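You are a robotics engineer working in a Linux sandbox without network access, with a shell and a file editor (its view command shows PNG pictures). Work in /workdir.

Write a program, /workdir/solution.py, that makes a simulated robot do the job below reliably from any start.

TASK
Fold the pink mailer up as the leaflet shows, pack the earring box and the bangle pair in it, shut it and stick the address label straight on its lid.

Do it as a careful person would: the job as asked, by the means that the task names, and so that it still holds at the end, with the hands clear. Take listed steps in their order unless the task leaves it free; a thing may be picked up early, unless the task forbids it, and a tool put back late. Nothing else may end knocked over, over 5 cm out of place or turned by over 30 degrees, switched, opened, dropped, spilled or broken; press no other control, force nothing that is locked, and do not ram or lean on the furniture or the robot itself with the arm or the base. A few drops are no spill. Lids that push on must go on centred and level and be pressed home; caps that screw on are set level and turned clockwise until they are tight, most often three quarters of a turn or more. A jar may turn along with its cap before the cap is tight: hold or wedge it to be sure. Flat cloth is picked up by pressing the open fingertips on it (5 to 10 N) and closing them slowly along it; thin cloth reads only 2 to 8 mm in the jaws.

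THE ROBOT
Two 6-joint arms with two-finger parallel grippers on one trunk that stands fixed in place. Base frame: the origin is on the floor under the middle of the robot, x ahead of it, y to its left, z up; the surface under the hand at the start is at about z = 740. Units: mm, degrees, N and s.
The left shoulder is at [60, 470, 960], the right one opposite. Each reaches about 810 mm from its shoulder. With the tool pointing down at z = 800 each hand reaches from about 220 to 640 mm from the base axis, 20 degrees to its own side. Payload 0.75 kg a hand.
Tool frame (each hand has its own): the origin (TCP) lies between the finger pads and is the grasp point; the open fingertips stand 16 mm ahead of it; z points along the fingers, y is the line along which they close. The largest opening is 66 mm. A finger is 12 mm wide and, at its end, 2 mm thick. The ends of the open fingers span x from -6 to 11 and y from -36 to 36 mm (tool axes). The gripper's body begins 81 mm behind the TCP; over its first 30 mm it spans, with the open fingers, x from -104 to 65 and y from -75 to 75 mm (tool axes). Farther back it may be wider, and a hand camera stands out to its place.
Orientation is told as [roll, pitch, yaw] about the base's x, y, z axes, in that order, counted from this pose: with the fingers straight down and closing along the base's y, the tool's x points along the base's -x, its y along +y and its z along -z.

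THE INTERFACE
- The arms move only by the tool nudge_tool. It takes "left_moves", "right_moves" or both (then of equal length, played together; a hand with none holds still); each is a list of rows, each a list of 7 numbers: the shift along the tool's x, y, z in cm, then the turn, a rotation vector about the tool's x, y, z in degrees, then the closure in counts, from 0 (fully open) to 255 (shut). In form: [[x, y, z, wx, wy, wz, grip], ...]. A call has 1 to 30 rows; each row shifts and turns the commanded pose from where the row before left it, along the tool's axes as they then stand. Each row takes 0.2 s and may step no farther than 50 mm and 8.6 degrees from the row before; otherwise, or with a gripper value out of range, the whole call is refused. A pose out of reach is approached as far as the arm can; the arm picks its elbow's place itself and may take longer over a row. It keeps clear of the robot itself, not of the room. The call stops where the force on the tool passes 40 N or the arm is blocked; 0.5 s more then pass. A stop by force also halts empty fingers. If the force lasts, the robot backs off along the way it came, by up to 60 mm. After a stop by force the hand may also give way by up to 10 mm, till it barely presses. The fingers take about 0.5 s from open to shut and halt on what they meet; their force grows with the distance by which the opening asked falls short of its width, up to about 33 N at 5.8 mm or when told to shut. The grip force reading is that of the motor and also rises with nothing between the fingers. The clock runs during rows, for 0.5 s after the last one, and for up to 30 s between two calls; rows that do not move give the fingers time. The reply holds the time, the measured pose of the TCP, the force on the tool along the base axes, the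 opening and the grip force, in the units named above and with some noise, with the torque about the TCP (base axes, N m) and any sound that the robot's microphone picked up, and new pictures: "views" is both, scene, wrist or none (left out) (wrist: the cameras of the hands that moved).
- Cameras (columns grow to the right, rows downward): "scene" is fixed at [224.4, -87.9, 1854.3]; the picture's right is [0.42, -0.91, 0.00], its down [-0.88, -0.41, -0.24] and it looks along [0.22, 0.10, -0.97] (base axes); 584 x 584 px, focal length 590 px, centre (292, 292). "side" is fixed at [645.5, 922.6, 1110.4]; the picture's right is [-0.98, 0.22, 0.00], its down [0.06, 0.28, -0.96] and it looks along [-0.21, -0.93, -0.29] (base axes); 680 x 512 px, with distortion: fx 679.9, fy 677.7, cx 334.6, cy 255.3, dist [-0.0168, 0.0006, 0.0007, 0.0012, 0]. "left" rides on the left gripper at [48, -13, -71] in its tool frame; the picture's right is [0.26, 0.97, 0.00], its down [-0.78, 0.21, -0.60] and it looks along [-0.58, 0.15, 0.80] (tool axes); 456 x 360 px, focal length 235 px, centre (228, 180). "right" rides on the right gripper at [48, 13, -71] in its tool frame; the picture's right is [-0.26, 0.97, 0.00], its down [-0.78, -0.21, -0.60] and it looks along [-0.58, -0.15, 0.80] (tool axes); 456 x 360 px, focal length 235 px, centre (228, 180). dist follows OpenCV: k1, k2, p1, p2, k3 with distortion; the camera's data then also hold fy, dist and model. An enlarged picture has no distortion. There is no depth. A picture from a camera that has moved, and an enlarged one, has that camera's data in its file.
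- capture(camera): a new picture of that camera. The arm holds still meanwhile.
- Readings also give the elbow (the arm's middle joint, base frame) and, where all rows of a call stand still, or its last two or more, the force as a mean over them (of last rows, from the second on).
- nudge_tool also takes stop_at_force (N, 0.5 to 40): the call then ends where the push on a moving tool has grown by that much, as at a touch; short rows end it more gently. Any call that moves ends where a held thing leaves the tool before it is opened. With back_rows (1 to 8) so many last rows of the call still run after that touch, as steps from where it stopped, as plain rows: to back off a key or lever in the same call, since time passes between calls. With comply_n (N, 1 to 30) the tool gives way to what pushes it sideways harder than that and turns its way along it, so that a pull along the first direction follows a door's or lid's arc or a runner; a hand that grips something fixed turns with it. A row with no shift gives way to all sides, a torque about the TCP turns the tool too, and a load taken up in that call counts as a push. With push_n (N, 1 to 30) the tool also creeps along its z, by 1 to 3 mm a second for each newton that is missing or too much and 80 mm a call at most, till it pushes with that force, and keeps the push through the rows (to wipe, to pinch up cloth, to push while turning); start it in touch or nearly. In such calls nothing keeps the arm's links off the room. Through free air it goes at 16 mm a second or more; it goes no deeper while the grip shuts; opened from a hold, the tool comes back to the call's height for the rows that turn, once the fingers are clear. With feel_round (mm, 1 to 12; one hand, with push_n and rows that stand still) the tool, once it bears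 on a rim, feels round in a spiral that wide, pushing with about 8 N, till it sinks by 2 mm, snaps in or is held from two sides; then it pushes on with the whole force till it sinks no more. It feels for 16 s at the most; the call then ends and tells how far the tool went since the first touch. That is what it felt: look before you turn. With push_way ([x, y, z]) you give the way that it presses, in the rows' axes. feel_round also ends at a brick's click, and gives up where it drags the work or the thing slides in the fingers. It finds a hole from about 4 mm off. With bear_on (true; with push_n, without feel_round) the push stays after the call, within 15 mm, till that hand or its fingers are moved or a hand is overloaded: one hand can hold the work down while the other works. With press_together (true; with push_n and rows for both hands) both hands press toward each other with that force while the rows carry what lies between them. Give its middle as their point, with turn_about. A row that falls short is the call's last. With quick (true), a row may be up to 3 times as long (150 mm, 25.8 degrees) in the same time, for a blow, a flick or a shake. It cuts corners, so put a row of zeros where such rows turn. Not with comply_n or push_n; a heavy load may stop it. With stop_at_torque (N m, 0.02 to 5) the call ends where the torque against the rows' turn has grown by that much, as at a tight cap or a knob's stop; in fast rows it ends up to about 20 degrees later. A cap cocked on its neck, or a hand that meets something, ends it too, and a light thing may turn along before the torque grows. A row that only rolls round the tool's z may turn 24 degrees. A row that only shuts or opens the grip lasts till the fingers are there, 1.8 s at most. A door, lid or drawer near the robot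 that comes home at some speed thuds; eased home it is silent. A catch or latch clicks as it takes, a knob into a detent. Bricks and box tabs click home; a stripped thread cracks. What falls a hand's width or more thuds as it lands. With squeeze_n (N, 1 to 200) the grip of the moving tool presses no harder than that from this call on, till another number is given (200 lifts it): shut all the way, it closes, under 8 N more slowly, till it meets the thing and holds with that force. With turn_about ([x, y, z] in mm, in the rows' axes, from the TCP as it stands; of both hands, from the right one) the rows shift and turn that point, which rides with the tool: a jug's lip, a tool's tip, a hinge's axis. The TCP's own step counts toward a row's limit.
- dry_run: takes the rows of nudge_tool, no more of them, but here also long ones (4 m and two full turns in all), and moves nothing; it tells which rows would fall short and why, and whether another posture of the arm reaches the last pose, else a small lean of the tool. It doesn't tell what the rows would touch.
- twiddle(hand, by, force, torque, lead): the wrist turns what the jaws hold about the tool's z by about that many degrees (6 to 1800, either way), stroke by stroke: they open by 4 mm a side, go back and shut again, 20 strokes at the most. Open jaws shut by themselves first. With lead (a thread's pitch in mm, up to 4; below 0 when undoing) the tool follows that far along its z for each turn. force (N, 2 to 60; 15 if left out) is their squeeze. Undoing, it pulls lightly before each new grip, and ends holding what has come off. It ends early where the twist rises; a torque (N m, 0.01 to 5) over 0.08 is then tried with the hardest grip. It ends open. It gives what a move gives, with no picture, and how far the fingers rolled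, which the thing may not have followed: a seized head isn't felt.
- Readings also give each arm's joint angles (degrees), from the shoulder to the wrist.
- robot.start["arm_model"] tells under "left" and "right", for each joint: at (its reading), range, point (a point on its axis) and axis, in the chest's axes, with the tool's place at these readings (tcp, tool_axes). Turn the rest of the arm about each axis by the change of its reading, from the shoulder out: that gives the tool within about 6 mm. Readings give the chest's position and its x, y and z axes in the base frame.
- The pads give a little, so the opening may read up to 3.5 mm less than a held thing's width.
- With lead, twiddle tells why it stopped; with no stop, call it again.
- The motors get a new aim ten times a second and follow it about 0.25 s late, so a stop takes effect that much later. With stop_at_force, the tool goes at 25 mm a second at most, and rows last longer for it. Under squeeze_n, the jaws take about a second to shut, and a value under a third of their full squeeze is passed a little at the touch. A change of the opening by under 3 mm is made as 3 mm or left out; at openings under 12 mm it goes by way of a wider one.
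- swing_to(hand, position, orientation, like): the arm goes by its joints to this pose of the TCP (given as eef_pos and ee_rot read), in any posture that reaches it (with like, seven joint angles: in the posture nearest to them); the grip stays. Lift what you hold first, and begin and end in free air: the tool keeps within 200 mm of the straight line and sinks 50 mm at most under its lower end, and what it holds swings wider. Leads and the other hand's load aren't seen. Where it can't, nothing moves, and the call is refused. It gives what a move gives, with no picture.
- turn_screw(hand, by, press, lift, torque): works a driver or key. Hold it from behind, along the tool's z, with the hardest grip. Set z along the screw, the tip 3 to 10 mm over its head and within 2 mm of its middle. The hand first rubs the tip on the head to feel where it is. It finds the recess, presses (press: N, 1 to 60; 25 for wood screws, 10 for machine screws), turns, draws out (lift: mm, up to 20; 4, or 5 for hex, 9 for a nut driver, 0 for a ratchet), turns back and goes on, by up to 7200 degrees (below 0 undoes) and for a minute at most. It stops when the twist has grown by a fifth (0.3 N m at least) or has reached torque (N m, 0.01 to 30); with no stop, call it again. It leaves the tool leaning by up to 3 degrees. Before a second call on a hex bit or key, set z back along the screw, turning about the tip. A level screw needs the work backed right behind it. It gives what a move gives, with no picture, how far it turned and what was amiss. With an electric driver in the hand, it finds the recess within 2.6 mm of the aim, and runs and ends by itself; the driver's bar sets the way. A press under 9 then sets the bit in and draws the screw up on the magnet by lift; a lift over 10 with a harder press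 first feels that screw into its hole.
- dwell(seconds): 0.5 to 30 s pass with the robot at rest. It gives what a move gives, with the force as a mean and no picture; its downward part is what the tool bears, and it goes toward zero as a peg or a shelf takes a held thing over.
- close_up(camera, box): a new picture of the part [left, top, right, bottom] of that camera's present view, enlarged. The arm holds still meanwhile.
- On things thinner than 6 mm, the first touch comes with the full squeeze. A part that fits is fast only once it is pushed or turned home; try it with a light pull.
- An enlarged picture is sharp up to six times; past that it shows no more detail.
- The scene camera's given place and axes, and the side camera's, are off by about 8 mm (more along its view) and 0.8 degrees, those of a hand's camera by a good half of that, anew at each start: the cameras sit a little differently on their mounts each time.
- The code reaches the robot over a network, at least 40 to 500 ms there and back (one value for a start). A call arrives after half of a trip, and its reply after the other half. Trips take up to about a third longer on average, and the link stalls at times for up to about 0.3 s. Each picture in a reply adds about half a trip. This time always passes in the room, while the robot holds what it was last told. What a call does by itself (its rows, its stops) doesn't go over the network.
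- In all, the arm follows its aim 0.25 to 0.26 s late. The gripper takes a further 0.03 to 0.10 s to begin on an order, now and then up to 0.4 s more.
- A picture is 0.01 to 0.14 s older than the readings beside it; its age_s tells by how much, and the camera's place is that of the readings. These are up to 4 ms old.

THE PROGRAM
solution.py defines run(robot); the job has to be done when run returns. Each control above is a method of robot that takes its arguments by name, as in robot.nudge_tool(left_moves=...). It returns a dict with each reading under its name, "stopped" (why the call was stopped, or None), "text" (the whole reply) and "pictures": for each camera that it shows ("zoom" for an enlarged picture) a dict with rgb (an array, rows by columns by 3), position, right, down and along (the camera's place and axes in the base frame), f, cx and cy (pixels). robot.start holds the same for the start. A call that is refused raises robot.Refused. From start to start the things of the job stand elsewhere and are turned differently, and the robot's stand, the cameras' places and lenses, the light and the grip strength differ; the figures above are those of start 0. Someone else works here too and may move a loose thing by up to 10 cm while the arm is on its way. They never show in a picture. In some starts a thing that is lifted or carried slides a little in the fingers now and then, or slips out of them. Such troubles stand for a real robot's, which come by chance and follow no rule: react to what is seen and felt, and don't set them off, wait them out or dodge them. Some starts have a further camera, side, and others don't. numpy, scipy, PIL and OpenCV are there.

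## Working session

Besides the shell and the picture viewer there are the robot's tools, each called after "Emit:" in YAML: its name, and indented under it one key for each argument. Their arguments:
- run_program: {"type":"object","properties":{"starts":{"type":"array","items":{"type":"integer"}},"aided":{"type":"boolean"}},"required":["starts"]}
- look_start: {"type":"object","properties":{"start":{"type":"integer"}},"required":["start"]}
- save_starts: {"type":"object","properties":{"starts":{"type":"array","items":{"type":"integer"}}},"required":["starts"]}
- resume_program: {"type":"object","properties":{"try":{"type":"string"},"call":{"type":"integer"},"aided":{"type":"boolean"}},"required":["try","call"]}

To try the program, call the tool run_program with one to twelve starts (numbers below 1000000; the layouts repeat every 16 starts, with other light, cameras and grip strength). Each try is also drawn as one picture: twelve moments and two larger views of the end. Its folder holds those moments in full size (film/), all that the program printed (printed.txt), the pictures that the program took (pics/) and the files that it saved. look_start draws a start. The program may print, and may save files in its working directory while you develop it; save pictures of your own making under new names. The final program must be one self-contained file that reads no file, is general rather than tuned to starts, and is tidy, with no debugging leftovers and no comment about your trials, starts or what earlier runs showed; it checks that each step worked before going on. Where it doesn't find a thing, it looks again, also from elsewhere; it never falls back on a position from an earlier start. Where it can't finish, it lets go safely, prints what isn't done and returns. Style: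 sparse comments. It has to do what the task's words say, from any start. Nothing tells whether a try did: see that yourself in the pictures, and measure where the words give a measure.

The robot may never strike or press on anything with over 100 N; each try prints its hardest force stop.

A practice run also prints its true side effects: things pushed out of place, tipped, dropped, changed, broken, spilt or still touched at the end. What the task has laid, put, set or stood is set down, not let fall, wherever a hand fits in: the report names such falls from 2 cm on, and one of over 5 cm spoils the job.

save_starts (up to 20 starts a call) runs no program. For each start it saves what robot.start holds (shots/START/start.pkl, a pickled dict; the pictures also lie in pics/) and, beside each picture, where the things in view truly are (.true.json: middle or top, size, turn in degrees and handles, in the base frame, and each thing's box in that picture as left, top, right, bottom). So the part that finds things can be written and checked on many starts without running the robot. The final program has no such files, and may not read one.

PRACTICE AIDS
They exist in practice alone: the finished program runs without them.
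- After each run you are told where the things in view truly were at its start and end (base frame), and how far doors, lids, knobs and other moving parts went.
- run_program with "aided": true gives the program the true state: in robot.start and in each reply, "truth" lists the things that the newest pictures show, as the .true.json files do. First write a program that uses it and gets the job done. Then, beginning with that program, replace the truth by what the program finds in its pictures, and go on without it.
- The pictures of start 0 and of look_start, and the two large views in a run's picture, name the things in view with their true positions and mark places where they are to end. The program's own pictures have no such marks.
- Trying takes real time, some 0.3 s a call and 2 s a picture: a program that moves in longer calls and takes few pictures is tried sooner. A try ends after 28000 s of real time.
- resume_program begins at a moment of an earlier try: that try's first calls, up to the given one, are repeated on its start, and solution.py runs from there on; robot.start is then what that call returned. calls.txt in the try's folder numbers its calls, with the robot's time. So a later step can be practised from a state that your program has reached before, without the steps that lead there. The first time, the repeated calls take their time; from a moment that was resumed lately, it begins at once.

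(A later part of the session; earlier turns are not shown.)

```bash
cd /workdir && cat src/a_core.py src/d_hand.py
```

```text
"""Fold the pink mailer, pack it, shut it and label it."""
import itertools
import re
from collections import namedtuple
from contextlib import suppress

import cv2
import numpy as np
from scipy.optimize import least_squares
from scipy.spatial.distance import cdist
from scipy.spatial.transform import Rotation

TABLE = 740.0
CARD = 2.9
TIP = np.array([3.5, 0.0, 16.0])
OPEN = 66.0
X, Y, Z = np.eye(3)

Pose = namedtuple("Pose", "p R gap")


class Trouble(Exception):
    """A step that could not be done."""


def turn(vector):
    return Rotation.from_rotvec(np.array(vector, float), degrees=True).as_matrix()


def turn_of(matrix):
    return Rotation.from_matrix(matrix).as_rotvec(degrees=True)


def spin(axis, degrees):
    c, s = cosd(degrees), sind(degrees)
    x, y, z = axis
    cross = np.array([[0, -z, y], [z, 0, -x], [-y, x, 0]])
    return c * np.eye(3) + s * cross + (1 - c) * np.outer(axis, axis)


def cosd(degrees):
    return np.cos(np.radians(degrees))


def sind(degrees):
    return np.sin(np.radians(degrees))


def atand(y, x):
    return np.degrees(np.arctan2(y, x))


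def wrap(degrees, period=360):
    return (degrees + period / 2) % period - period / 2


def norm(v):
    return float(np.linalg.norm(v))


def unit(v):
    return np.asarray(v, float) / norm(v)


def axes(z, x):
    """Tool axes with the fingers along z and the tool's x as near to x as can be."""
    z = unit(z)
    x = unit(np.asarray(x, float) - z * np.dot(x, z))
    return np.column_stack([x, np.cross(z, x), z])


DOWN = axes(-Z, -X)
UNTWISTED = np.array([0, 0, 90, 0, 45, 0])


def blend(a, b, t):
    return Pose(a.p + t * (b.p - a.p), a.R @ turn(t * turn_of(a.R.T @ b.R)), a.gap + t * (b.gap - a.gap))


def shifted(pose, by):
    return pose._replace(p=pose.p + by)


# ---------------------------------------------------------------- the arms

class Arm:
    """Kinematics, calibration and friction of one arm. Poses are those of the fingertips' middle."""

    LOW = np.array([-175, -104, 2, -175, -105, -175])
    HIGH = np.array([175, 70, 178, 175, 126, 175])
    SOFT = np.array([0.65, 0.25, 0.27, 0.6, 0.5, 4.5])
    UPPER, FORE, HAND = np.array([60.0, 0, 300]), 300.0, 199.75

    def __init__(self, name, start):
        self.name = name
        self.side = 1 if name == "left" else -1
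        self.shoulder = np.array(start["arm_model"][name]["point"][1]) + np.round(start["chest position"])
        self.offset = np.zeros(6)
        self.give = np.array([0, 0.108, 0.12, 0.8, 0.5, 0] if self.side > 0 else [0, 0.131, 0.06, 0.8, 0.85, 0])
        self.read(start)
        p, R = self.forward(self.q)
        camera = Camera.of(start["pictures"][name])
        self.mount = R.T @ camera.R, R.T @ (camera.p - p)
        self.restart(self.q, self.q, self.width)

    def chain(self, q):
        """TCP, tool axes, and each joint's point and axis."""
        R = spin(Z, -self.side * q[0])
        hinge = R[:, 1]
        R = R @ spin(Y, q[1])
        elbow = self.shoulder + R @ self.UPPER
        R = R @ spin(Y, q[2])
        fore = R[:, 2]
        wrist = elbow + self.FORE * fore
        R = R @ spin(Z, -self.side * q[3])
        pitch = R[:, 1]
        R = R @ spin(Y, q[4]) @ spin(Z, -self.side * q[5])
        points = np.array([self.shoulder, self.shoulder, elbow, wrist, wrist, wrist])
        ways = np.array([-self.side * Z, hinge, hinge, -self.side * fore, pitch, -self.side * R[:, 2]])
        return wrist + self.HAND * R[:, 2], R, points, ways

    def forward(self, q):
        return self.chain(q)[:2]

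    def wrist_to(self, point):
        """The first three joints' angles that bring the wrist to this point."""
        d = point - self.shoulder
        upper, reach = norm(self.UPPER), norm(d)
        if not 60 < reach < upper + self.FORE - 2:
            raise Trouble(f"out of the {self.name} arm's reach")
        kink = atand(self.UPPER[0], self.UPPER[2])
        bend = np.degrees(np.arccos((reach ** 2 - upper ** 2 - self.FORE ** 2) / (2 * upper * self.FORE)))
        lift = atand(np.hypot(d[0], d[1]), d[2]) - atand(self.FORE * sind(bend), upper + self.FORE * cosd(bend))
        return [-self.side * atand(d[1], d[0]), lift - kink, bend + kink]

    def solve(self, p, R, branch):
        """Joint angles for a pose of the TCP, with the wrist bent to the side that the branch's sign tells."""
        arm = self.wrist_to(p - self.HAND * R[:, 2])
        W = (spin(Z, -self.side * arm[0]) @ spin(Y, arm[1] + arm[2])).T @ R
        roll, twist = -self.side * atand(W[1, 2], W[0, 2]), -self.side * atand(W[2, 1], -W[2, 0])
        pitch = atand(np.hypot(W[0, 2], W[1, 2]), W[2, 2])
        return np.array(arm + ([roll, pitch, twist] if branch > 0 else [wrap(roll + 180), -pitch, wrap(twist + 180)]))

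    def joints(self, pose, like=None):
        """The readings, like the given or present ones, at which the fingertips truly stand at a pose.

        At a joint's limit the hand's turn gives a little.
        """
        like = self.q_goal if like is None else like
        q = self.solve(pose.p - pose.R @ TIP, pose.R, like[4]) - self.offset
        if self.slack(like + wrap(q - like)) > -10:
            q = like + wrap(q - like)
        if self.slack(q) < -10:
            raise Trouble(f"beyond the {self.name} arm's joint limits")
        for _ in range(6 if self.slack(q) < 2 else 0):
            q = np.clip(q, self.LOW + 2, self.HIGH - 2)
            R = self.pose_at(q, 0).R
            q[:3] = self.wrist_to(pose.p - R @ (TIP + self.HAND * Z)) - self.offset[:3]
        return q

    def slack(self, q):
        return np.minimum(q - self.LOW, self.HIGH - q).min()

    def entry(self, poses):
        """The joints at the first pose from which the hand can pass through them all; on the present branch if it will do."""
        def track(branch):
            q = np.unwrap([self.solve(pose.p - pose.R @ TIP, pose.R, branch) - self.offset for pose in poses], period=360, axis=0)
            return q - 360 * np.round(q.mean(0) / 360)

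        present, other = track(self.q_goal[4]), track(-self.q_goal[4])
        return self.joints(poses[0], (present if self.slack(present) > min(25, self.slack(other)) else other)[0])

    def pose_at(self, q, gap):
        p, R = self.forward(q + self.offset)
        return Pose(p + R @ TIP, R, gap)

    def read(self, reply):
        R = Rotation.from_euler("xyz", reply[self.name + "_ee_rot"], degrees=True).as_matrix() @ DOWN
        self.q = np.delete(reply[self.name + "_joint angles"], 2)
        with suppress(Trouble):
            fine = self.solve(np.array(reply[self.name + "_eef_pos"]), R, self.q[4])
            if abs(fine - self.q).max() < 1:
                self.q = (self.q + fine) / 2
        self.width = reply[self.name + "_width"]
        self.force = np.array(reply[self.name + "_contact_force"])

    @property
    def here(self):
        return self.pose_at(self.q, self.width)

    @property
    def miss(self):
        return self.here.p - self.goal.p

    def restart(self, q_goal, q_aim, gap):
        self.aim = self.forward(q_aim)
        self.q_goal, self.goal = q_goal, self.pose_at(q_goal, gap)
        self.lean = np.zeros(6)
        self.trim = np.zeros(6)

    def weight(self, q):
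        """Each joint's torque from the arm's own weight, N m."""
        _, R, points, ways = self.chain(q)
        shoulder, elbow, wrist = points[1:4]
        fore = (wrist - elbow) / self.FORE
        parts = [(0.8, shoulder + 0.72 * (elbow - shoulder), 1), (0.79, elbow + 106 * fore, 2),
                 (0.32, elbow + 251 * fore, 3), (0.41, wrist + 47 * R[:, 2], 4), (0.7, wrist + R @ [-20, 0, 111], 5)]
        torque = np.zeros(6)
        for mass, centre, last in parts:
            lever = centre - points
            torque[:last + 1] += (9.81e-3 * mass * (ways[:, 1] * lever[:, 0] - ways[:, 0] * lever[:, 1]))[:last + 1]
        return torque

    def command(self, q):
        """The motors' aim that brings the joints to q against weight and friction."""
        self.lean = np.clip(self.lean + (q - self.q_goal) / 0.12, -1, 1)
        self.q_goal = q
        load = self.weight(q)
        friction = np.array([0.29, 0.25 + 0.046 * abs(load[1]), 0.4, 0.15, 0.12, 0.24])
        return np.clip(q - self.give * load + self.lean * friction + self.trim, self.LOW + 0.5, self.HIGH - 0.5)

    def pressing(self, pose, force):
        """The pose to aim at for the fingertips to stay at `pose` and push with this force."""
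        q = self.joints(pose)
        *_, points, ways = self.chain(q + self.offset)
        torque = (ways * np.cross((pose.p - points) / 1000, force)).sum(1)
        return self.pose_at(q + self.SOFT * torque, pose.gap)

    def row(self, q, gap):
        p, R = self.forward(self.command(q))
        old_p, old_R = self.aim
        self.aim = p, R
        grip = int(round(255 * (1 - np.clip(gap, 0, OPEN) / OPEN)))
        return (old_R.T @ (p - old_p) / 10).tolist() + turn_of(old_R.T @ R).tolist() + [grip]

    def correct(self):
        """Take what the joints still lack into the next command."""
        lack = self.q_goal - self.q
        for j in np.flatnonzero(abs(lack) > [0.06, 0.06, 0.08, 0.15, 0.15, 0.3]):
            self.trim[j] = np.clip(self.trim[j] + 0.8 * lack[j], -1.2, 1.2)
            self.lean[j] = np.sign(lack[j])

    def camera(self, picture):
        p, R = self.forward(self.q + self.offset)
        return Camera.of(picture)._replace(R=R @ self.mount[0], p=p + R @ self.mount[1])


class Camera(namedtuple("Camera", "R p f centre rgb")):
    @classmethod
    def of(cls, picture):
        u, _, v = np.linalg.svd(np.column_stack([picture["right"], picture["down"], picture["along"]]))
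        return cls(u @ v, np.array(picture["position"], float), picture["f"],
                   np.array([picture["cx"], picture["cy"]]), picture["rgb"])

    def project(self, points):
        d = (points - self.p) @ self.R
        return self.centre + self.f * d[..., :2] / np.maximum(d[..., 2:], 1)

    def cast(self, pixels, z):
        """Where the rays through these pixels meet the level plane at z."""
        d = (np.asarray(pixels, float) - self.centre) / self.f
        d = np.concatenate([d, np.ones_like(d[..., :1])], -1) @ self.R.T
        return self.p + d * (z - self.p[2]) / d[..., 2:]

    def moved(self, x):
        return self._replace(R=turn(x[3:6]) @ self.R, p=self.p + x[:3])


class Rig:
    """Both arms and the cameras."""

    def __init__(self, robot):
        self.robot = robot
        self.left, self.right = self.arms = Arm("left", robot.start), Arm("right", robot.start)
        self.scene = Camera.of(robot.start["pictures"]["scene"])
        self.heard = ""

    def call(self, name, **arguments):
        try:
            reply = getattr(self.robot, name)(**arguments)
        except self.robot.Refused as refusal:
            raise Trouble(f"{name} was refused: {refusal}") from refusal
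        self.heard += reply["text"]
        if "left_eef_pos" in reply:
            for arm in self.arms:
                arm.read(reply)
        return reply

    def aim_at(self, arm, p, R, like):
        """Set the motors' aim outright; nudges only tell its changes, and a stop loses it."""
        angles = Rotation.from_matrix(R @ DOWN).as_euler("xyz", degrees=True)
        for _ in range(3):
            if not self.call("swing_to", hand=arm.name, position=p.tolist(), orientation=angles.tolist(),
                             like=np.insert(like, 2, 0).tolist())["stopped"]:
                return
        raise Trouble(f"the {arm.name} arm is blocked")

    def swing(self, arm, q):
        """Go to these joint angles in one swing."""
        aim = np.clip(q - arm.give * arm.weight(q), arm.LOW + 0.5, arm.HIGH - 0.5)
        self.aim_at(arm, *arm.forward(aim), aim)
        arm.restart(q, aim, arm.goal.gap)

    def play(self, tracks, **options):
        """Run lists of (joints, gap), one entry for each row. A stop for a lost hold is left to the fingers' width to judge."""
        count, done = max(map(len, tracks.values())), 0
        rows, aims = {}, {arm: [arm.aim] * count for arm in self.arms}
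        for arm, track in tracks.items():
            rows[arm], aims[arm] = zip(*((arm.row(*entry), arm.aim) for entry in track + track[-1:] * (count - len(track))))
            arm.goal = arm.pose_at(*track[-1])
        while done < count:
            moves = {arm.name + "_moves": list(rows[arm][done:done + 30]) for arm in tracks}
            reply = self.call("nudge_tool", views="none", **moves, **options)
            slipped = re.search(r"row (\d+).*left the tool", reply["text"])
            done += int(slipped[1]) if slipped else 30
            if slipped:
                for arm in self.arms:
                    self.aim_at(arm, *aims[arm][done - 1], arm.q)
            elif reply["stopped"] or "out of reach" in reply["text"]:
                raise Trouble(f"the arm was stopped: {reply['stopped']}")

    def move(self, ways, step=5.0, rest=0, **options):
        """Lead each arm through its poses, `step` mm a row; the arms pass their n-th poses together."""
        ways = {arm: [arm.goal] + ([way] if isinstance(way, Pose) else list(way)) for arm, way in ways.items()}
        tracks = {arm: [(arm.q_goal, arm.goal.gap)] for arm in ways}
        pace = min(1.5 + step / 3, 6.5)
        for k in range(1, max(map(len, ways.values()))):
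            legs = {arm: (way[min(k - 1, len(way) - 1)], way[min(k, len(way) - 1)]) for arm, way in ways.items()}
            count = max(max(norm(b.p - a.p) / step, norm(turn_of(a.R.T @ b.R)) / pace,
                            abs(arm.joints(b) - tracks[arm][-1][0]).max() / (1.2 * pace), abs(b.gap - a.gap) / (3 * step))
                        for arm, (a, b) in legs.items())
            count = max(1, int(np.ceil(count - 0.05)))
            for arm, (a, b) in legs.items():
                for t in np.arange(1, count + 1) / count:
                    pose = blend(a, b, t)
                    q = arm.joints(pose)
                    if abs(q - tracks[arm][-1][0]).max() > 60:
                        raise Trouble(f"the {arm.name} wrist would have to flip")
                    tracks[arm].append((q, pose.gap))
        self.play({arm: track[1:] + track[-1:] * rest for arm, track in tracks.items()}, **options)

    def travel(self, goals):
        """Take each arm through free air, by its joints, to these (joint angles, gap)."""
        def fits(count):
            for arm, (q, _) in goals.items():
                way = [arm.forward(at) for at in np.linspace(arm.q_goal, q, count + 1)]
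                if any(norm(b[0] - a[0]) > 36 or norm(turn_of(a[1].T @ b[1])) > 7.2 for a, b in zip(way, way[1:])):
                    return False
            return True

        least = max(int(abs(q - arm.q_goal).max() / 9) + 1 for arm, (q, _) in goals.items())
        count = next(count for count in itertools.count(least) if fits(count))
        self.play({arm: [(at, gap) for at in np.linspace(arm.q_goal, q, count + 1)[1:]] for arm, (q, gap) in goals.items()})
< truncated lines 354-530 >
...y_back, []
        if way_back:
            self.move([shifted(arm.goal, max(way_back[0].p[2] - arm.goal.p[2], 0) * Z)._replace(gap=0), *way_back], 8)
        if arm.goal.p[2] < TABLE + 240 and norm((arm.q_goal - self.aside(arm.q_goal))[:3]) > 3:
            loose = arm.goal._replace(gap=min(arm.width + 18, OPEN))
            self.move(loose, 5, rest=2, squeeze_n=200)
            self.move([behind(loose, 45), shifted(behind(loose, 45), 55 * Z)], 8)
        self.withdraw(0)

    def pry(self, crease, length, x, top, then=(), let_go=True):
        """Catch a flat panel's edge with one fingertip and lift it to this angle."""
        def tip(out, up):
            return self.outer_pad(np.add(crease, [out, 0, up]), 75, x, OPEN)

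        def lifting(angle, push, lift):
            pose = tip(length * cosd(angle), length * sind(angle) + 0.3)
            return self.pressing(pose, lift * ray(angle + 90) - push * ray(angle))

        self.approach(tip(length + 12, 0.75 * length), tip(length, 0), *then)
        self.move(tip(length + 5, 6), 12)
        self.rig.settle(self.arm)
        self.move([tip(length + 5, 0), self.pressing(tip(length + 5, 0.3), -6 * Z), lifting(0, 9, -6)]
                  + [lifting(angle, 6, min(angle / 6, 2.5)) for angle in range(12, top + 1, 12)], 3)
        self.job.peek("pried", (self.arm.name,))
        if let_go:
            self.move([tip(length * cosd(top) + 14, length * sind(top) - 2), tip(length + 12, 0.75 * length)], 9)
            self.job.peek("released", (self.arm.name,))

    def ear_grip(self, end, angle, gap=0.0, out=14):
        """The grip on a wall's ear with the wall at this angle; end is 1 for the back, -1 for the front."""
        up = np.array([0, end * cosd(angle), sind(angle)])
        hand = ray(46 - 16 * sind(angle) ** 2 if end > 0 else 47)
        point = [80, 51.5 * end, CARD / 2] + 32 * up + out * unit(hand - up * (hand @ up))
        return self.pose(point, -hand, -end * up, gap)

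    def scoop_ear(self, end):
        """Lift the ear of a flat wall and slip a finger under it."""
        def tip(x, z, gap=30):
            return self.outer_pad(np.array([x, 83.5 * end, z]), 46, -Y, gap)

        roll = [self.ear_grip(end, angle) for angle in range(0, 170, 33)]
        self.pry([80, 78 * end, 0], 46.9, -Y, 48, roll if end < 0 else ())
        self.move(tip(150, 55), 12)
        self.approach(tip(150, 55), *roll)
        self.move([tip(140, 24), tip(130, 4)], 10)
        self.rig.settle(self.arm)
        self.move([tip(113, 3), tip(108, 10, 26), self.ear_grip(end, 0, 12, 32), self.ear_grip(end, 0, 8, 15)])

    def raise_wall(self, name):
        """Fold a wall far over by its ear, so that it springs back to upright."""
        end, start = 1 if name == "back" else -1, self.job.mailer.folds[name]
        if start < 30:
            start = 0
            self.scoop_ear(end)
        else:
            self.approach(behind(self.ear_grip(end, start, 34), 70),
                          *[self.ear_grip(end, angle) for angle in np.linspace(start, 166, 4)])
            self.move(self.ear_grip(end, start, 34), 10)
        if self.pinch(self.ear_grip(end, start)):
            def folding(angle):
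                push = np.clip((angle - 100) / 10, 0, 5) * np.array([0, -end * sind(angle), cosd(angle)])
                return self.pressing(self.ear_grip(end, angle), push)

            for angle in np.linspace(start, 166, 13)[1:].reshape(3, -1):
                self.move([folding(a) for a in angle], 10)
            self.rig.call("dwell", seconds=15)
            self.move([self.ear_grip(end, a) for a in np.linspace(166, 95, 6)[1:]], 14)
        self.move(self.arm.goal._replace(gap=18))
        self.withdraw(90)

    def fold_ear(self, end):
        """Push an ear round till it lies nearly on its wall, so that it springs back to square."""
        def pushing(angle, clear=0):
            table = BACK_EAR if end > 0 else FRONT_EAR
            down, back, z = (np.interp(angle, table[0], row) for row in table[1:])
            along = np.array([cosd(angle), -end * sind(angle), 0])
            face = np.array([sind(angle), end * cosd(angle), 0])
            tool = abs(face @ axes(slope(down, back), Y))
            clear += CARD / 2 + 5 * tool[0] + 2.4 * tool[1]
            hinge = [80, end * (51.5 + z * cosd(wall)), z]
            return self.pose(hinge + np.interp(angle, (45, 100), (31, 35)) * along + clear * face, slope(down, back), Y)

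        wall = self.job.mailer.folds["back"] if end > 0 else 90
        angles = np.linspace(5, 160, 10)
        self.approach(behind(pushing(-12, 22), 55), *map(pushing, angles))
        self.move(pushing(-12, 22), 14)
        self.move([self.pressing(pushing(angle), -2.5 * np.array([sind(angle), end * cosd(angle), 0])) for angle in angles], 7)
        self.rig.call("dwell", seconds=4)
        self.job.peek("ear over", ("scene",))
        self.move([pushing(angle) for angle in np.linspace(158, 80, 5)[1:]], 12)
        self.move(behind(self.arm.goal, 55), 12)

    def nudge_back_wall(self):
        """Push the back wall upright by the lid's wing."""
        def tip(x, y, z=125):
            return self.pose([x, y, z], slope(55), Y)

        self.approach(tip(175, 0, 150), tip(165, 115), tip(110, 48))
        self.move([tip(165, 115), tip(110, 115)], 16)
        self.move(tip(110, 48), 8)
        self.move([tip(110, 100), tip(175, 100)], 16)

    def by_top(self, rise, down):
        """The grip on a side flap's narrow top panel."""
        return self.outer_pad(on_flap(rise, down - rise, 0, -4.5), down, Y, CARD)._replace(gap=0)

    def round_flap(self, folds):
        """Poses that lead the open fingers down a raised side flap, clear of both its faces, to its top panel."""
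        point, end = on_flap(*folds, -4.5), on_flap(*folds, 60)
        spread = max((end - point) @ ray(-24), 0)
        return [self.pose(point + share * (end - point) + (spread / 2 - 3) * ray(-24), slope(66), Y, min(spread + 32, OPEN))
                for share in (1.3, 0.5, 0)]

    def raise_side(self):
        """Pry up a flat side flap's end and raise it by that; gives the folds to which it springs back."""
        def behind_flap(fold):
            return self.outer_pad(on_flap(0, fold / 6, fold * 5 / 6, 60) - 22 * ray(70), 70, Y, 30)

        def by_end(rise):
            down = 70 - rise / 21
            return self.outer_pad(on_flap(rise, (down - rise) / 6, (down - rise) * 5 / 6, 26), down, Y, CARD)._replace(gap=0)

        ahead = [behind_flap(50), by_end(11), self.by_top(84, 66), self.by_top(48, 66), self.by_top(6, 102)]
        self.pry([150, -22, 0], 62, Y, 60, ahead)
        self.pry([150, -22, 0], 62, Y, 36, ahead, let_go=False)
        self.move([behind_flap(50), behind_flap(70)], 7)
        if not self.pinch(by_end(11)):
            raise Trouble("the side flap was missed")
        self.job.peek("side pinched", (self.arm.name,))
        self.move([by_end(rise) for rise in (20, 30, 40, 50, 60, 68, 76, 84, 72, 60)], 7)
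        self.job.peek("raised", (self.arm.name,))
        self.check_hold("side flap")
        return 48, 0, 5

    def crease_side(self, folds):
        """Take a raised side flap in a deep grip and fold its top over."""
        above, *way = self.round_flap(folds)
        if norm(self.arm.goal.p - way[0].p) > 60:
            self.approach(shifted(above, 30 * Z), way[-1], self.by_top(84, 66), self.by_top(6, 102))
            self.move(above, 10)
        self.move(way, 6)
        self.rig.settle(self.arm)
        self.job.peek("slid", (self.arm.name, "scene"))
        if norm(self.arm.miss) > 7 or not self.pinch(self.by_top(folds[0], 66)):
            raise Trouble("the side flap's top was missed")
        self.job.peek("deep", (self.arm.name,))
        self.move([self.by_top(*at) for at in ((60, 66), (72, 66), (86, 66), (72, 78), (60, 86))], 6)
        self.move([self.by_top(*at) for at in ((45, 92), (25, 98), (6, 102))], 6, rest=10)
        self.job.peek("top over", (self.arm.name, "side"))
        self.check_hold("side flap")
        self.move([self.by_top(20, 96), self.by_top(40, 90)], 8)
        self.job.peek("back", (self.arm.name,))
        loose = self.arm.goal._replace(gap=24)
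        self.move([loose, behind(loose, 75)], 9)
        self.job.peek("free", (self.arm.name, "side"))

    def roll_side(self):
        """Draw a loosened side flap over the ears and squeeze its tab home; tells whether it clicked."""
        def drawing(rise, top, inner, out, down, gap):
            return self.inner_pad(on_flap(rise, top, inner, out), down, spin(slope(down), (90 - down) / 2) @ Y, gap)

        def squeezing(z, gap):
            return self.pose([85.5 - max(gap, 11) / 2, -19, z], -Z, Y, gap)

        start = self.off(drawing(30, 50, 18, 20, 58, 40), [22, 0, 0])
        self.approach(self.off(start, [10, 0, 75]), start, squeezing(12, 0))
        self.move(start, 14)
        self.move([drawing(30, 50, 18, 20, 58, 40), drawing(50, 54, 22, 18, 58, 44), drawing(70, 60, 25, 16, 58, 52),
                   drawing(85, 70, 28, 16, 58, 58)], 7)
        self.job.peek("drawn", (self.arm.name,))
        self.move([self.pressing(drawing(90, 85, 30, 18, 60, 46), 3 * ray(240)),
                   self.pressing(drawing(90, 95, 30, 22, 66, 34), 4 * ray(260))], 5)
        self.job.peek("ironed", (self.arm.name,))
        self.move([drawing(90, 90, 45, 38, 75, 39), drawing(90, 90, 56, 38, 82, 32), squeezing(26, 32), squeezing(9, 34)], 6)
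        self.job.peek("low", (self.arm.name,))
        self.rig.heard = ""
        for gap, force in ((9.2, 2), (8.4, 2), (10, 2), (0, 16), (9.2, 2), (8.8, 2), (0, 20), (9.6, 2)):
            self.move(squeezing(13, gap), 3, rest=5)
            self.move(self.pressing(squeezing(5, gap), -force * Z), 1.5 + force / 10, rest=3)
            self.job.peek("squeezed", (self.arm.name,))
            if "click" in self.rig.heard:
                break
            self.move([squeezing(9, gap), squeezing(9, 14), squeezing(20, 14)], 4)
        self.move([squeezing(13, 11)._replace(gap=26), squeezing(95, 11)._replace(gap=26)], 12)
        self.withdraw(0)
        return "click" in self.rig.heard

    def fold_wing(self):
        """Push the lid's wing round and press it nearly flat on the lid, so that it springs back to square."""
        hinge, rise = self.job.mailer.lid_hinge()
        inside = upright(rise + 90)

        def face(angle):
            return X * sind(angle) - inside * cosd(angle)

        def pushing(angle, clear=0, out=42):
            clear += CARD / 2 + 2.4 * max(cosd(angle), 0)
            tip = 72.4 * X + hinge + 56 * upright(rise) + out * face(angle + 90) + clear * face(angle)
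            gap = np.clip((tip - hinge) @ inside + 2 + (160 - angle) / 2.5, 8, OPEN) if angle > 90 else OPEN
            return self.pose(tip - gap / 2 * inside, slope(25), -X, gap)

        angles = np.linspace(5, 168, 9)
        way = [pushing(angle, out=out) for angle, out in zip(angles, (42, 43, 45, 45, 44, 44, 43, 42, 34))]
        self.approach(behind(pushing(0, 20), 50), *way)
        self.move(pushing(0, 20), 14)
        pushes = [self.pressing(pose, -min(4.5, angle / 12, (168 - angle) / 12) * face(angle)) for pose, angle in zip(way, angles)]
        self.move(pushes[:5], 7)
        self.job.peek("wing 85", ("side",))
        self.move(pushes[5:], 6, rest=5)
        self.job.peek("wing flat", ("side",))
        self.move(way[-2:3:-1], 12)
        self.withdraw()

    def crease_tuck(self):
        """Fold the tuck flap over once by its side edge."""
        hinge, rise = self.job.mailer.lid_hinge()

        def grip(angle, gap=0):
            along = upright(rise + angle)
            return self.pose(57 * X + hinge + LID * upright(rise) + 30 * along, -X, -along, gap)

        start = self.job.mailer.folds["tuck"]
        way = [grip(angle) for angle in np.linspace(start, 120, 9)]
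        self.approach(behind(grip(start, 40), 40), *way)
        self.move(grip(start, 40), 10)
        self.rig.settle(self.arm)
        if not self.pinch(grip(start)):
            raise Trouble("the tuck flap was missed")
        self.move(way, 12)
        self.job.peek("tuck over", ("side",))
        self.move(way[-2:3:-1], 14)
        self.move(self.arm.goal._replace(gap=24))
        self.withdraw()

    def tuck_in(self):
        """With one finger on the lid and one on the tuck flap, lead the flap in behind the front wall; press the lid home."""
        hinge, start = self.job.mailer.lid_hinge()

        def jaws(front, gap, lean):
            return self.pose(front + gap / 2 * upright(lean), -cosd(68) * X - sind(68) * upright(lean + 90), -X, gap)

        def straddling(rise, fold, slack=0, clear=0, drive=0):
            corner, top = hinge + LID * upright(rise), upright(rise - 90)
            tip = corner + 30 * upright(rise + fold) + (CARD / 2 + clear) * upright(rise + fold - 90)
            lean = np.clip((rise - 90) / 4, 0, 15)
            gap = (CARD / 2 + slack - (tip - corner) @ top) / (upright(lean) @ top)
            return self.pressing(jaws(tip, gap, lean), -np.clip((fold - 55) / 15, 0, 3) * upright(rise) - drive * top)

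        def on_lid(rise, force):
            back = hinge + 68 * upright(rise) + CARD / 2 * upright(rise - 90)
            return self.pressing(jaws(back - OPEN * upright(15), OPEN, 15), force * upright(rise + 90))

        first = straddling(start, 50, 10, 6)
        closing = [straddling(rise, 118, drive=2.5) for rise in np.linspace(start, 160, 9)[1:]]
        self.approach(shifted(first, 50 * Z), closing[-1], on_lid(180, 0))
        self.move(first, 12)
        self.move([straddling(start, fold, slack) for fold, slack in ((65, 9), (80, 7), (95, 4), (108, 1))], 5)
        self.job.peek("tuck bent", ("side",))
        self.move(closing[:3], 6)
        self.job.peek("tuck 3", ("side",))
        self.move(closing[3:6], 6)
        self.job.peek("tuck near", ("side",))
        self.move(closing[6:], 4)
        self.job.peek("tuck in", ("side",))
        self.move(on_lid(161, 3), 4)
        self.job.peek("let go", ("side",))
        self.move([on_lid(170, 5), on_lid(180, 12)], 4)
        self.job.peek("pressed", ("side",))
        self.rig.call("dwell", seconds=12)
        self.move([on_lid(180, 0), shifted(on_lid(180, 0), 70 * Z)], 8)
        self.job.peek("off", ("side",))
        self.withdraw(0)


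# For an ear's angle: how steeply the fingers point down, how far to the back, and at what height they push.
BACK_EAR = [(10, 30, 55, 75, 125), (38, 38, 38, 41, 44), (0, 4, 23, 26, 24), (13, 13, 15, 14, 14)]
FRONT_EAR = [(-12, 40, 90, 125, 158), (65, 52, 45, 42, 40), (0, 0, -5, -12, -15), (32, 22, 16, 14, 14)]


def on_flap(rise, top, inner, out):
    """A point on the outside of a side flap's last panel, with its three creases folded by these angles."""
    return ([83.3, -22, CARD / 2] + 62.9 * ray(rise) + 7 * ray(rise + top) + out * ray(rise + top + inner)
            + CARD / 2 * ray(rise + top + inner - 90))
```

```bash
cd /workdir && sed -n 350,380p src/a_core.py; sed -n 1,155p src/d_hand.py
```

```text
        least = max(int(abs(q - arm.q_goal).max() / 9) + 1 for arm, (q, _) in goals.items())
        count = next(count for count in itertools.count(least) if fits(count))
        self.play({arm: [(at, gap) for at in np.linspace(arm.q_goal, q, count + 1)[1:]] for arm, (q, gap) in goals.items()})

    def settle(self, arm):
        """Work off what friction leaves between the fingertips and their goal, unless something is in their way."""
        for enough in (1.0, 1.4, 2.0):
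            if norm(arm.miss) < enough or norm(arm.force) > 9:
                return
            arm.correct()
            self.play({arm: [(arm.q_goal, arm.goal.gap)] * 2})

    def look(self, arm):
        self.play({arm: [(arm.q_goal, arm.goal.gap)]})
        return arm.camera(self.call("capture", camera=arm.name)["pictures"][arm.name])

    def overview(self, points=None):
        """A picture of the scene camera, enlarged to take in these points."""
        if points is None:
            picture = self.call("capture", camera="scene")["pictures"]["scene"]
        else:
            pixels = self.scene.project(np.asarray(points))
            size = np.array(self.scene.rgb.shape[1::-1])
            half = np.clip(np.ptp(pixels, axis=0).max() / 2, size.min() / 12, size.min() / 2)
            middle = np.clip((pixels.min(0) + pixels.max(0)) / 2, half, size - half)
            box = [int(v) for v in np.r_[middle - half, middle + half]]
            picture = self.call("close_up", camera="scene", box=box)["pictures"]["zoom"]
        return Camera.of(picture)._replace(R=self.scene.R, p=self.scene.p)


# ---------------------------------------------------------------- the hands at the mailer

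LID = 99.7
BENCH, SQUARE = 360, -90


def ray(degrees):
    """The way that rises by this angle from the mailer's middle toward a hand's own side."""
    return np.array([cosd(degrees), 0, sind(degrees)])


def upright(degrees):
    """The way that rises by this angle from the mailer's back, over the top and to its front."""
    return np.array([0, cosd(degrees), sind(degrees)])


def slope(down, back=0):
    """The way of fingers that point in from their own side."""
    return np.array([-cosd(down) * cosd(back), cosd(down) * sind(back), -sind(down)])


def behind(pose, by):
    return shifted(pose, -by * pose.R[:, 2])


class Hand:
    """An arm at work on the mailer. Places are told in the mailer's axes, with x toward the arm's own side."""

    def __init__(self, job, arm):
        self.job, self.rig, self.arm = job, job.rig, arm
        self.s = -arm.side
        self.way_back = []

    def way(self, vector):
        return self.job.mailer.R @ (np.array([self.s, 1, 1]) * vector)

    def pose(self, point, z, x, gap=0.0):
        return Pose(self.job.mailer.at([0, 0, 0]) + self.way(point), axes(self.way(z), self.way(x)), gap)

    def outer_pad(self, point, down, x, gap):
        return self.pose(point + gap / 2 * ray(down + 90), slope(down), x, gap)

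    def inner_pad(self, point, down, x, gap):
        return self.pose(point - gap / 2 * ray(down + 90), slope(down), x, gap)

    def off(self, pose, by):
        return shifted(pose, self.way(by))

    def pressing(self, pose, force):
        return self.arm.pressing(pose, self.way(force))

    def move(self, way, step=5.0, **options):
        self.rig.move({self.arm: way}, step=step, **options)

    def aside(self, q):
        """These joint angles with the wrist moved high beside the mailer."""
        return np.r_[self.arm.wrist_to([320, self.job.mailer.y - 420 * self.s, TABLE + 390]), q[3:]]

    def flip(self, q):
        """Swing the wrist over to its other bend; where no way is found, roll it round first."""
        try:
            self.rig.swing(self.arm, q)
        except Trouble:
            self.rig.travel({self.arm: (np.r_[q[:4], self.arm.q_goal[4], q[5]], self.arm.goal.gap)})
            self.rig.swing(self.arm, q)

    def prepare(self, poses):
        """Turn the wrist, clear of the mailer, so that the hand can pass through these poses; gives the first's joints."""
        arm = self.arm
        q = arm.entry(poses)
        flips = q[4] * arm.q_goal[4] < 0
        if flips or abs(q - arm.q_goal)[3:].max() > 75:
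            if norm((arm.q_goal - self.aside(q))[:3]) > 15:
                self.rig.travel({arm: (self.aside(arm.q_goal), arm.goal.gap)})
            if flips:
                self.flip(self.aside(q))
            else:
                self.rig.travel({arm: (self.aside(q), poses[0].gap)})
        return q

    def approach(self, *poses):
        self.rig.travel({self.arm: (self.prepare(poses), poses[0].gap)})

    def withdraw(self, back=50):
        if back:
            self.move(behind(self.arm.goal, back), 16)
        self.rig.travel({self.arm: (self.aside(self.arm.q_goal), self.arm.goal.gap)})

    def leave(self):
        self.withdraw(110 if self.arm.goal.p[2] < TABLE + 110 else 0)

    def pinch(self, pose):
        """Shut the fingers; tells whether there is card between them."""
        self.move(pose._replace(gap=0), rest=2)
        return 0.8 < self.arm.width < 4.5

    def check_hold(self, name):
        if self.arm.width < 0.8:
            raise Trouble(f"the {name} slipped out of the fingers")

    def hold_flap(self):
        """Hold the blank down by its flat side flap."""
        down = self.pose([182, 0, 3], slope(88), -X)
        self.approach(shifted(down, 90 * Z))
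        self.move(shifted(down, 6 * Z), 12)
        self.move([down, self.pressing(down, -11 * Z)], 3)

    def front_grip(self, gap):
        """The grip on the front wall; once a wing is folded in, the hand lies low and on its back, clear of that."""
        if self.job.mailer.folds["wing", 1] > 45:
            return self.pose([38, -51.5, 52], slope(42), X, min(gap, 30))
        return self.pose([35, -51.5, 46], slope(57), -X, gap)

    def hold_front(self):
        """Hold the box by its front wall."""
        self.approach(shifted(self.front_grip(44), 70 * Z))
        self.move(self.front_grip(44), 12)
        self.rig.settle(self.arm)
        if not self.pinch(self.front_grip(0)):
            self.let_go()
            raise Trouble("the front wall was missed")
        self.move(self.pressing(self.front_grip(0), -10 * Z))

    def slide(self, y):
        """Draw the box, held by its front wall, along the table till it stands square at this y."""
        if not self.job.stands_at(y):
            self.move(self.front_grip(0))
            self.job.mailer = Mailer(BENCH, y, SQUARE, self.job.mailer.folds)
            self.move(self.front_grip(0), 10)
            self.move(self.pressing(self.front_grip(0), -10 * Z))

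    def hold_side(self):
        """Hold the box down by the outer edge of its side wall, out of the lid's way; the rear finger bears."""
        down = self.pose([83, -18, 68], slope(60, -6), -X, 58)
        self.approach(self.off(down, [25, 0, 45]))
        self.move(shifted(down, 5 * Z), 12)
        self.rig.settle(self.arm)
        self.move([down, self.pressing(down, -16 * Z)], 3)

    def let_go(self):
        here = self.arm.here._replace(gap=self.arm.goal.gap)
        loose = here._replace(gap=max(here.gap, 24))
        self.move([here, loose, self.off(loose, [20, 0, 60])], 10)
        self.withdraw(0)

    def clear(self):
        """From wherever it stands: put back what the hand carries, open it and take it aside."""
        arm = self.arm
        self.rig.swing(arm, arm.q)
        way_back, self.way_back = self.way_back, []
        if way_back:
            self.move([shifted(arm.goal, max(way_back[0].p[2] - arm.goal.p[2], 0) * Z)._replace(gap=0), *way_back], 8)
        if arm.goal.p[2] < TABLE + 240 and norm((arm.q_goal - self.aside(arm.q_goal))[:3]) > 3:
```

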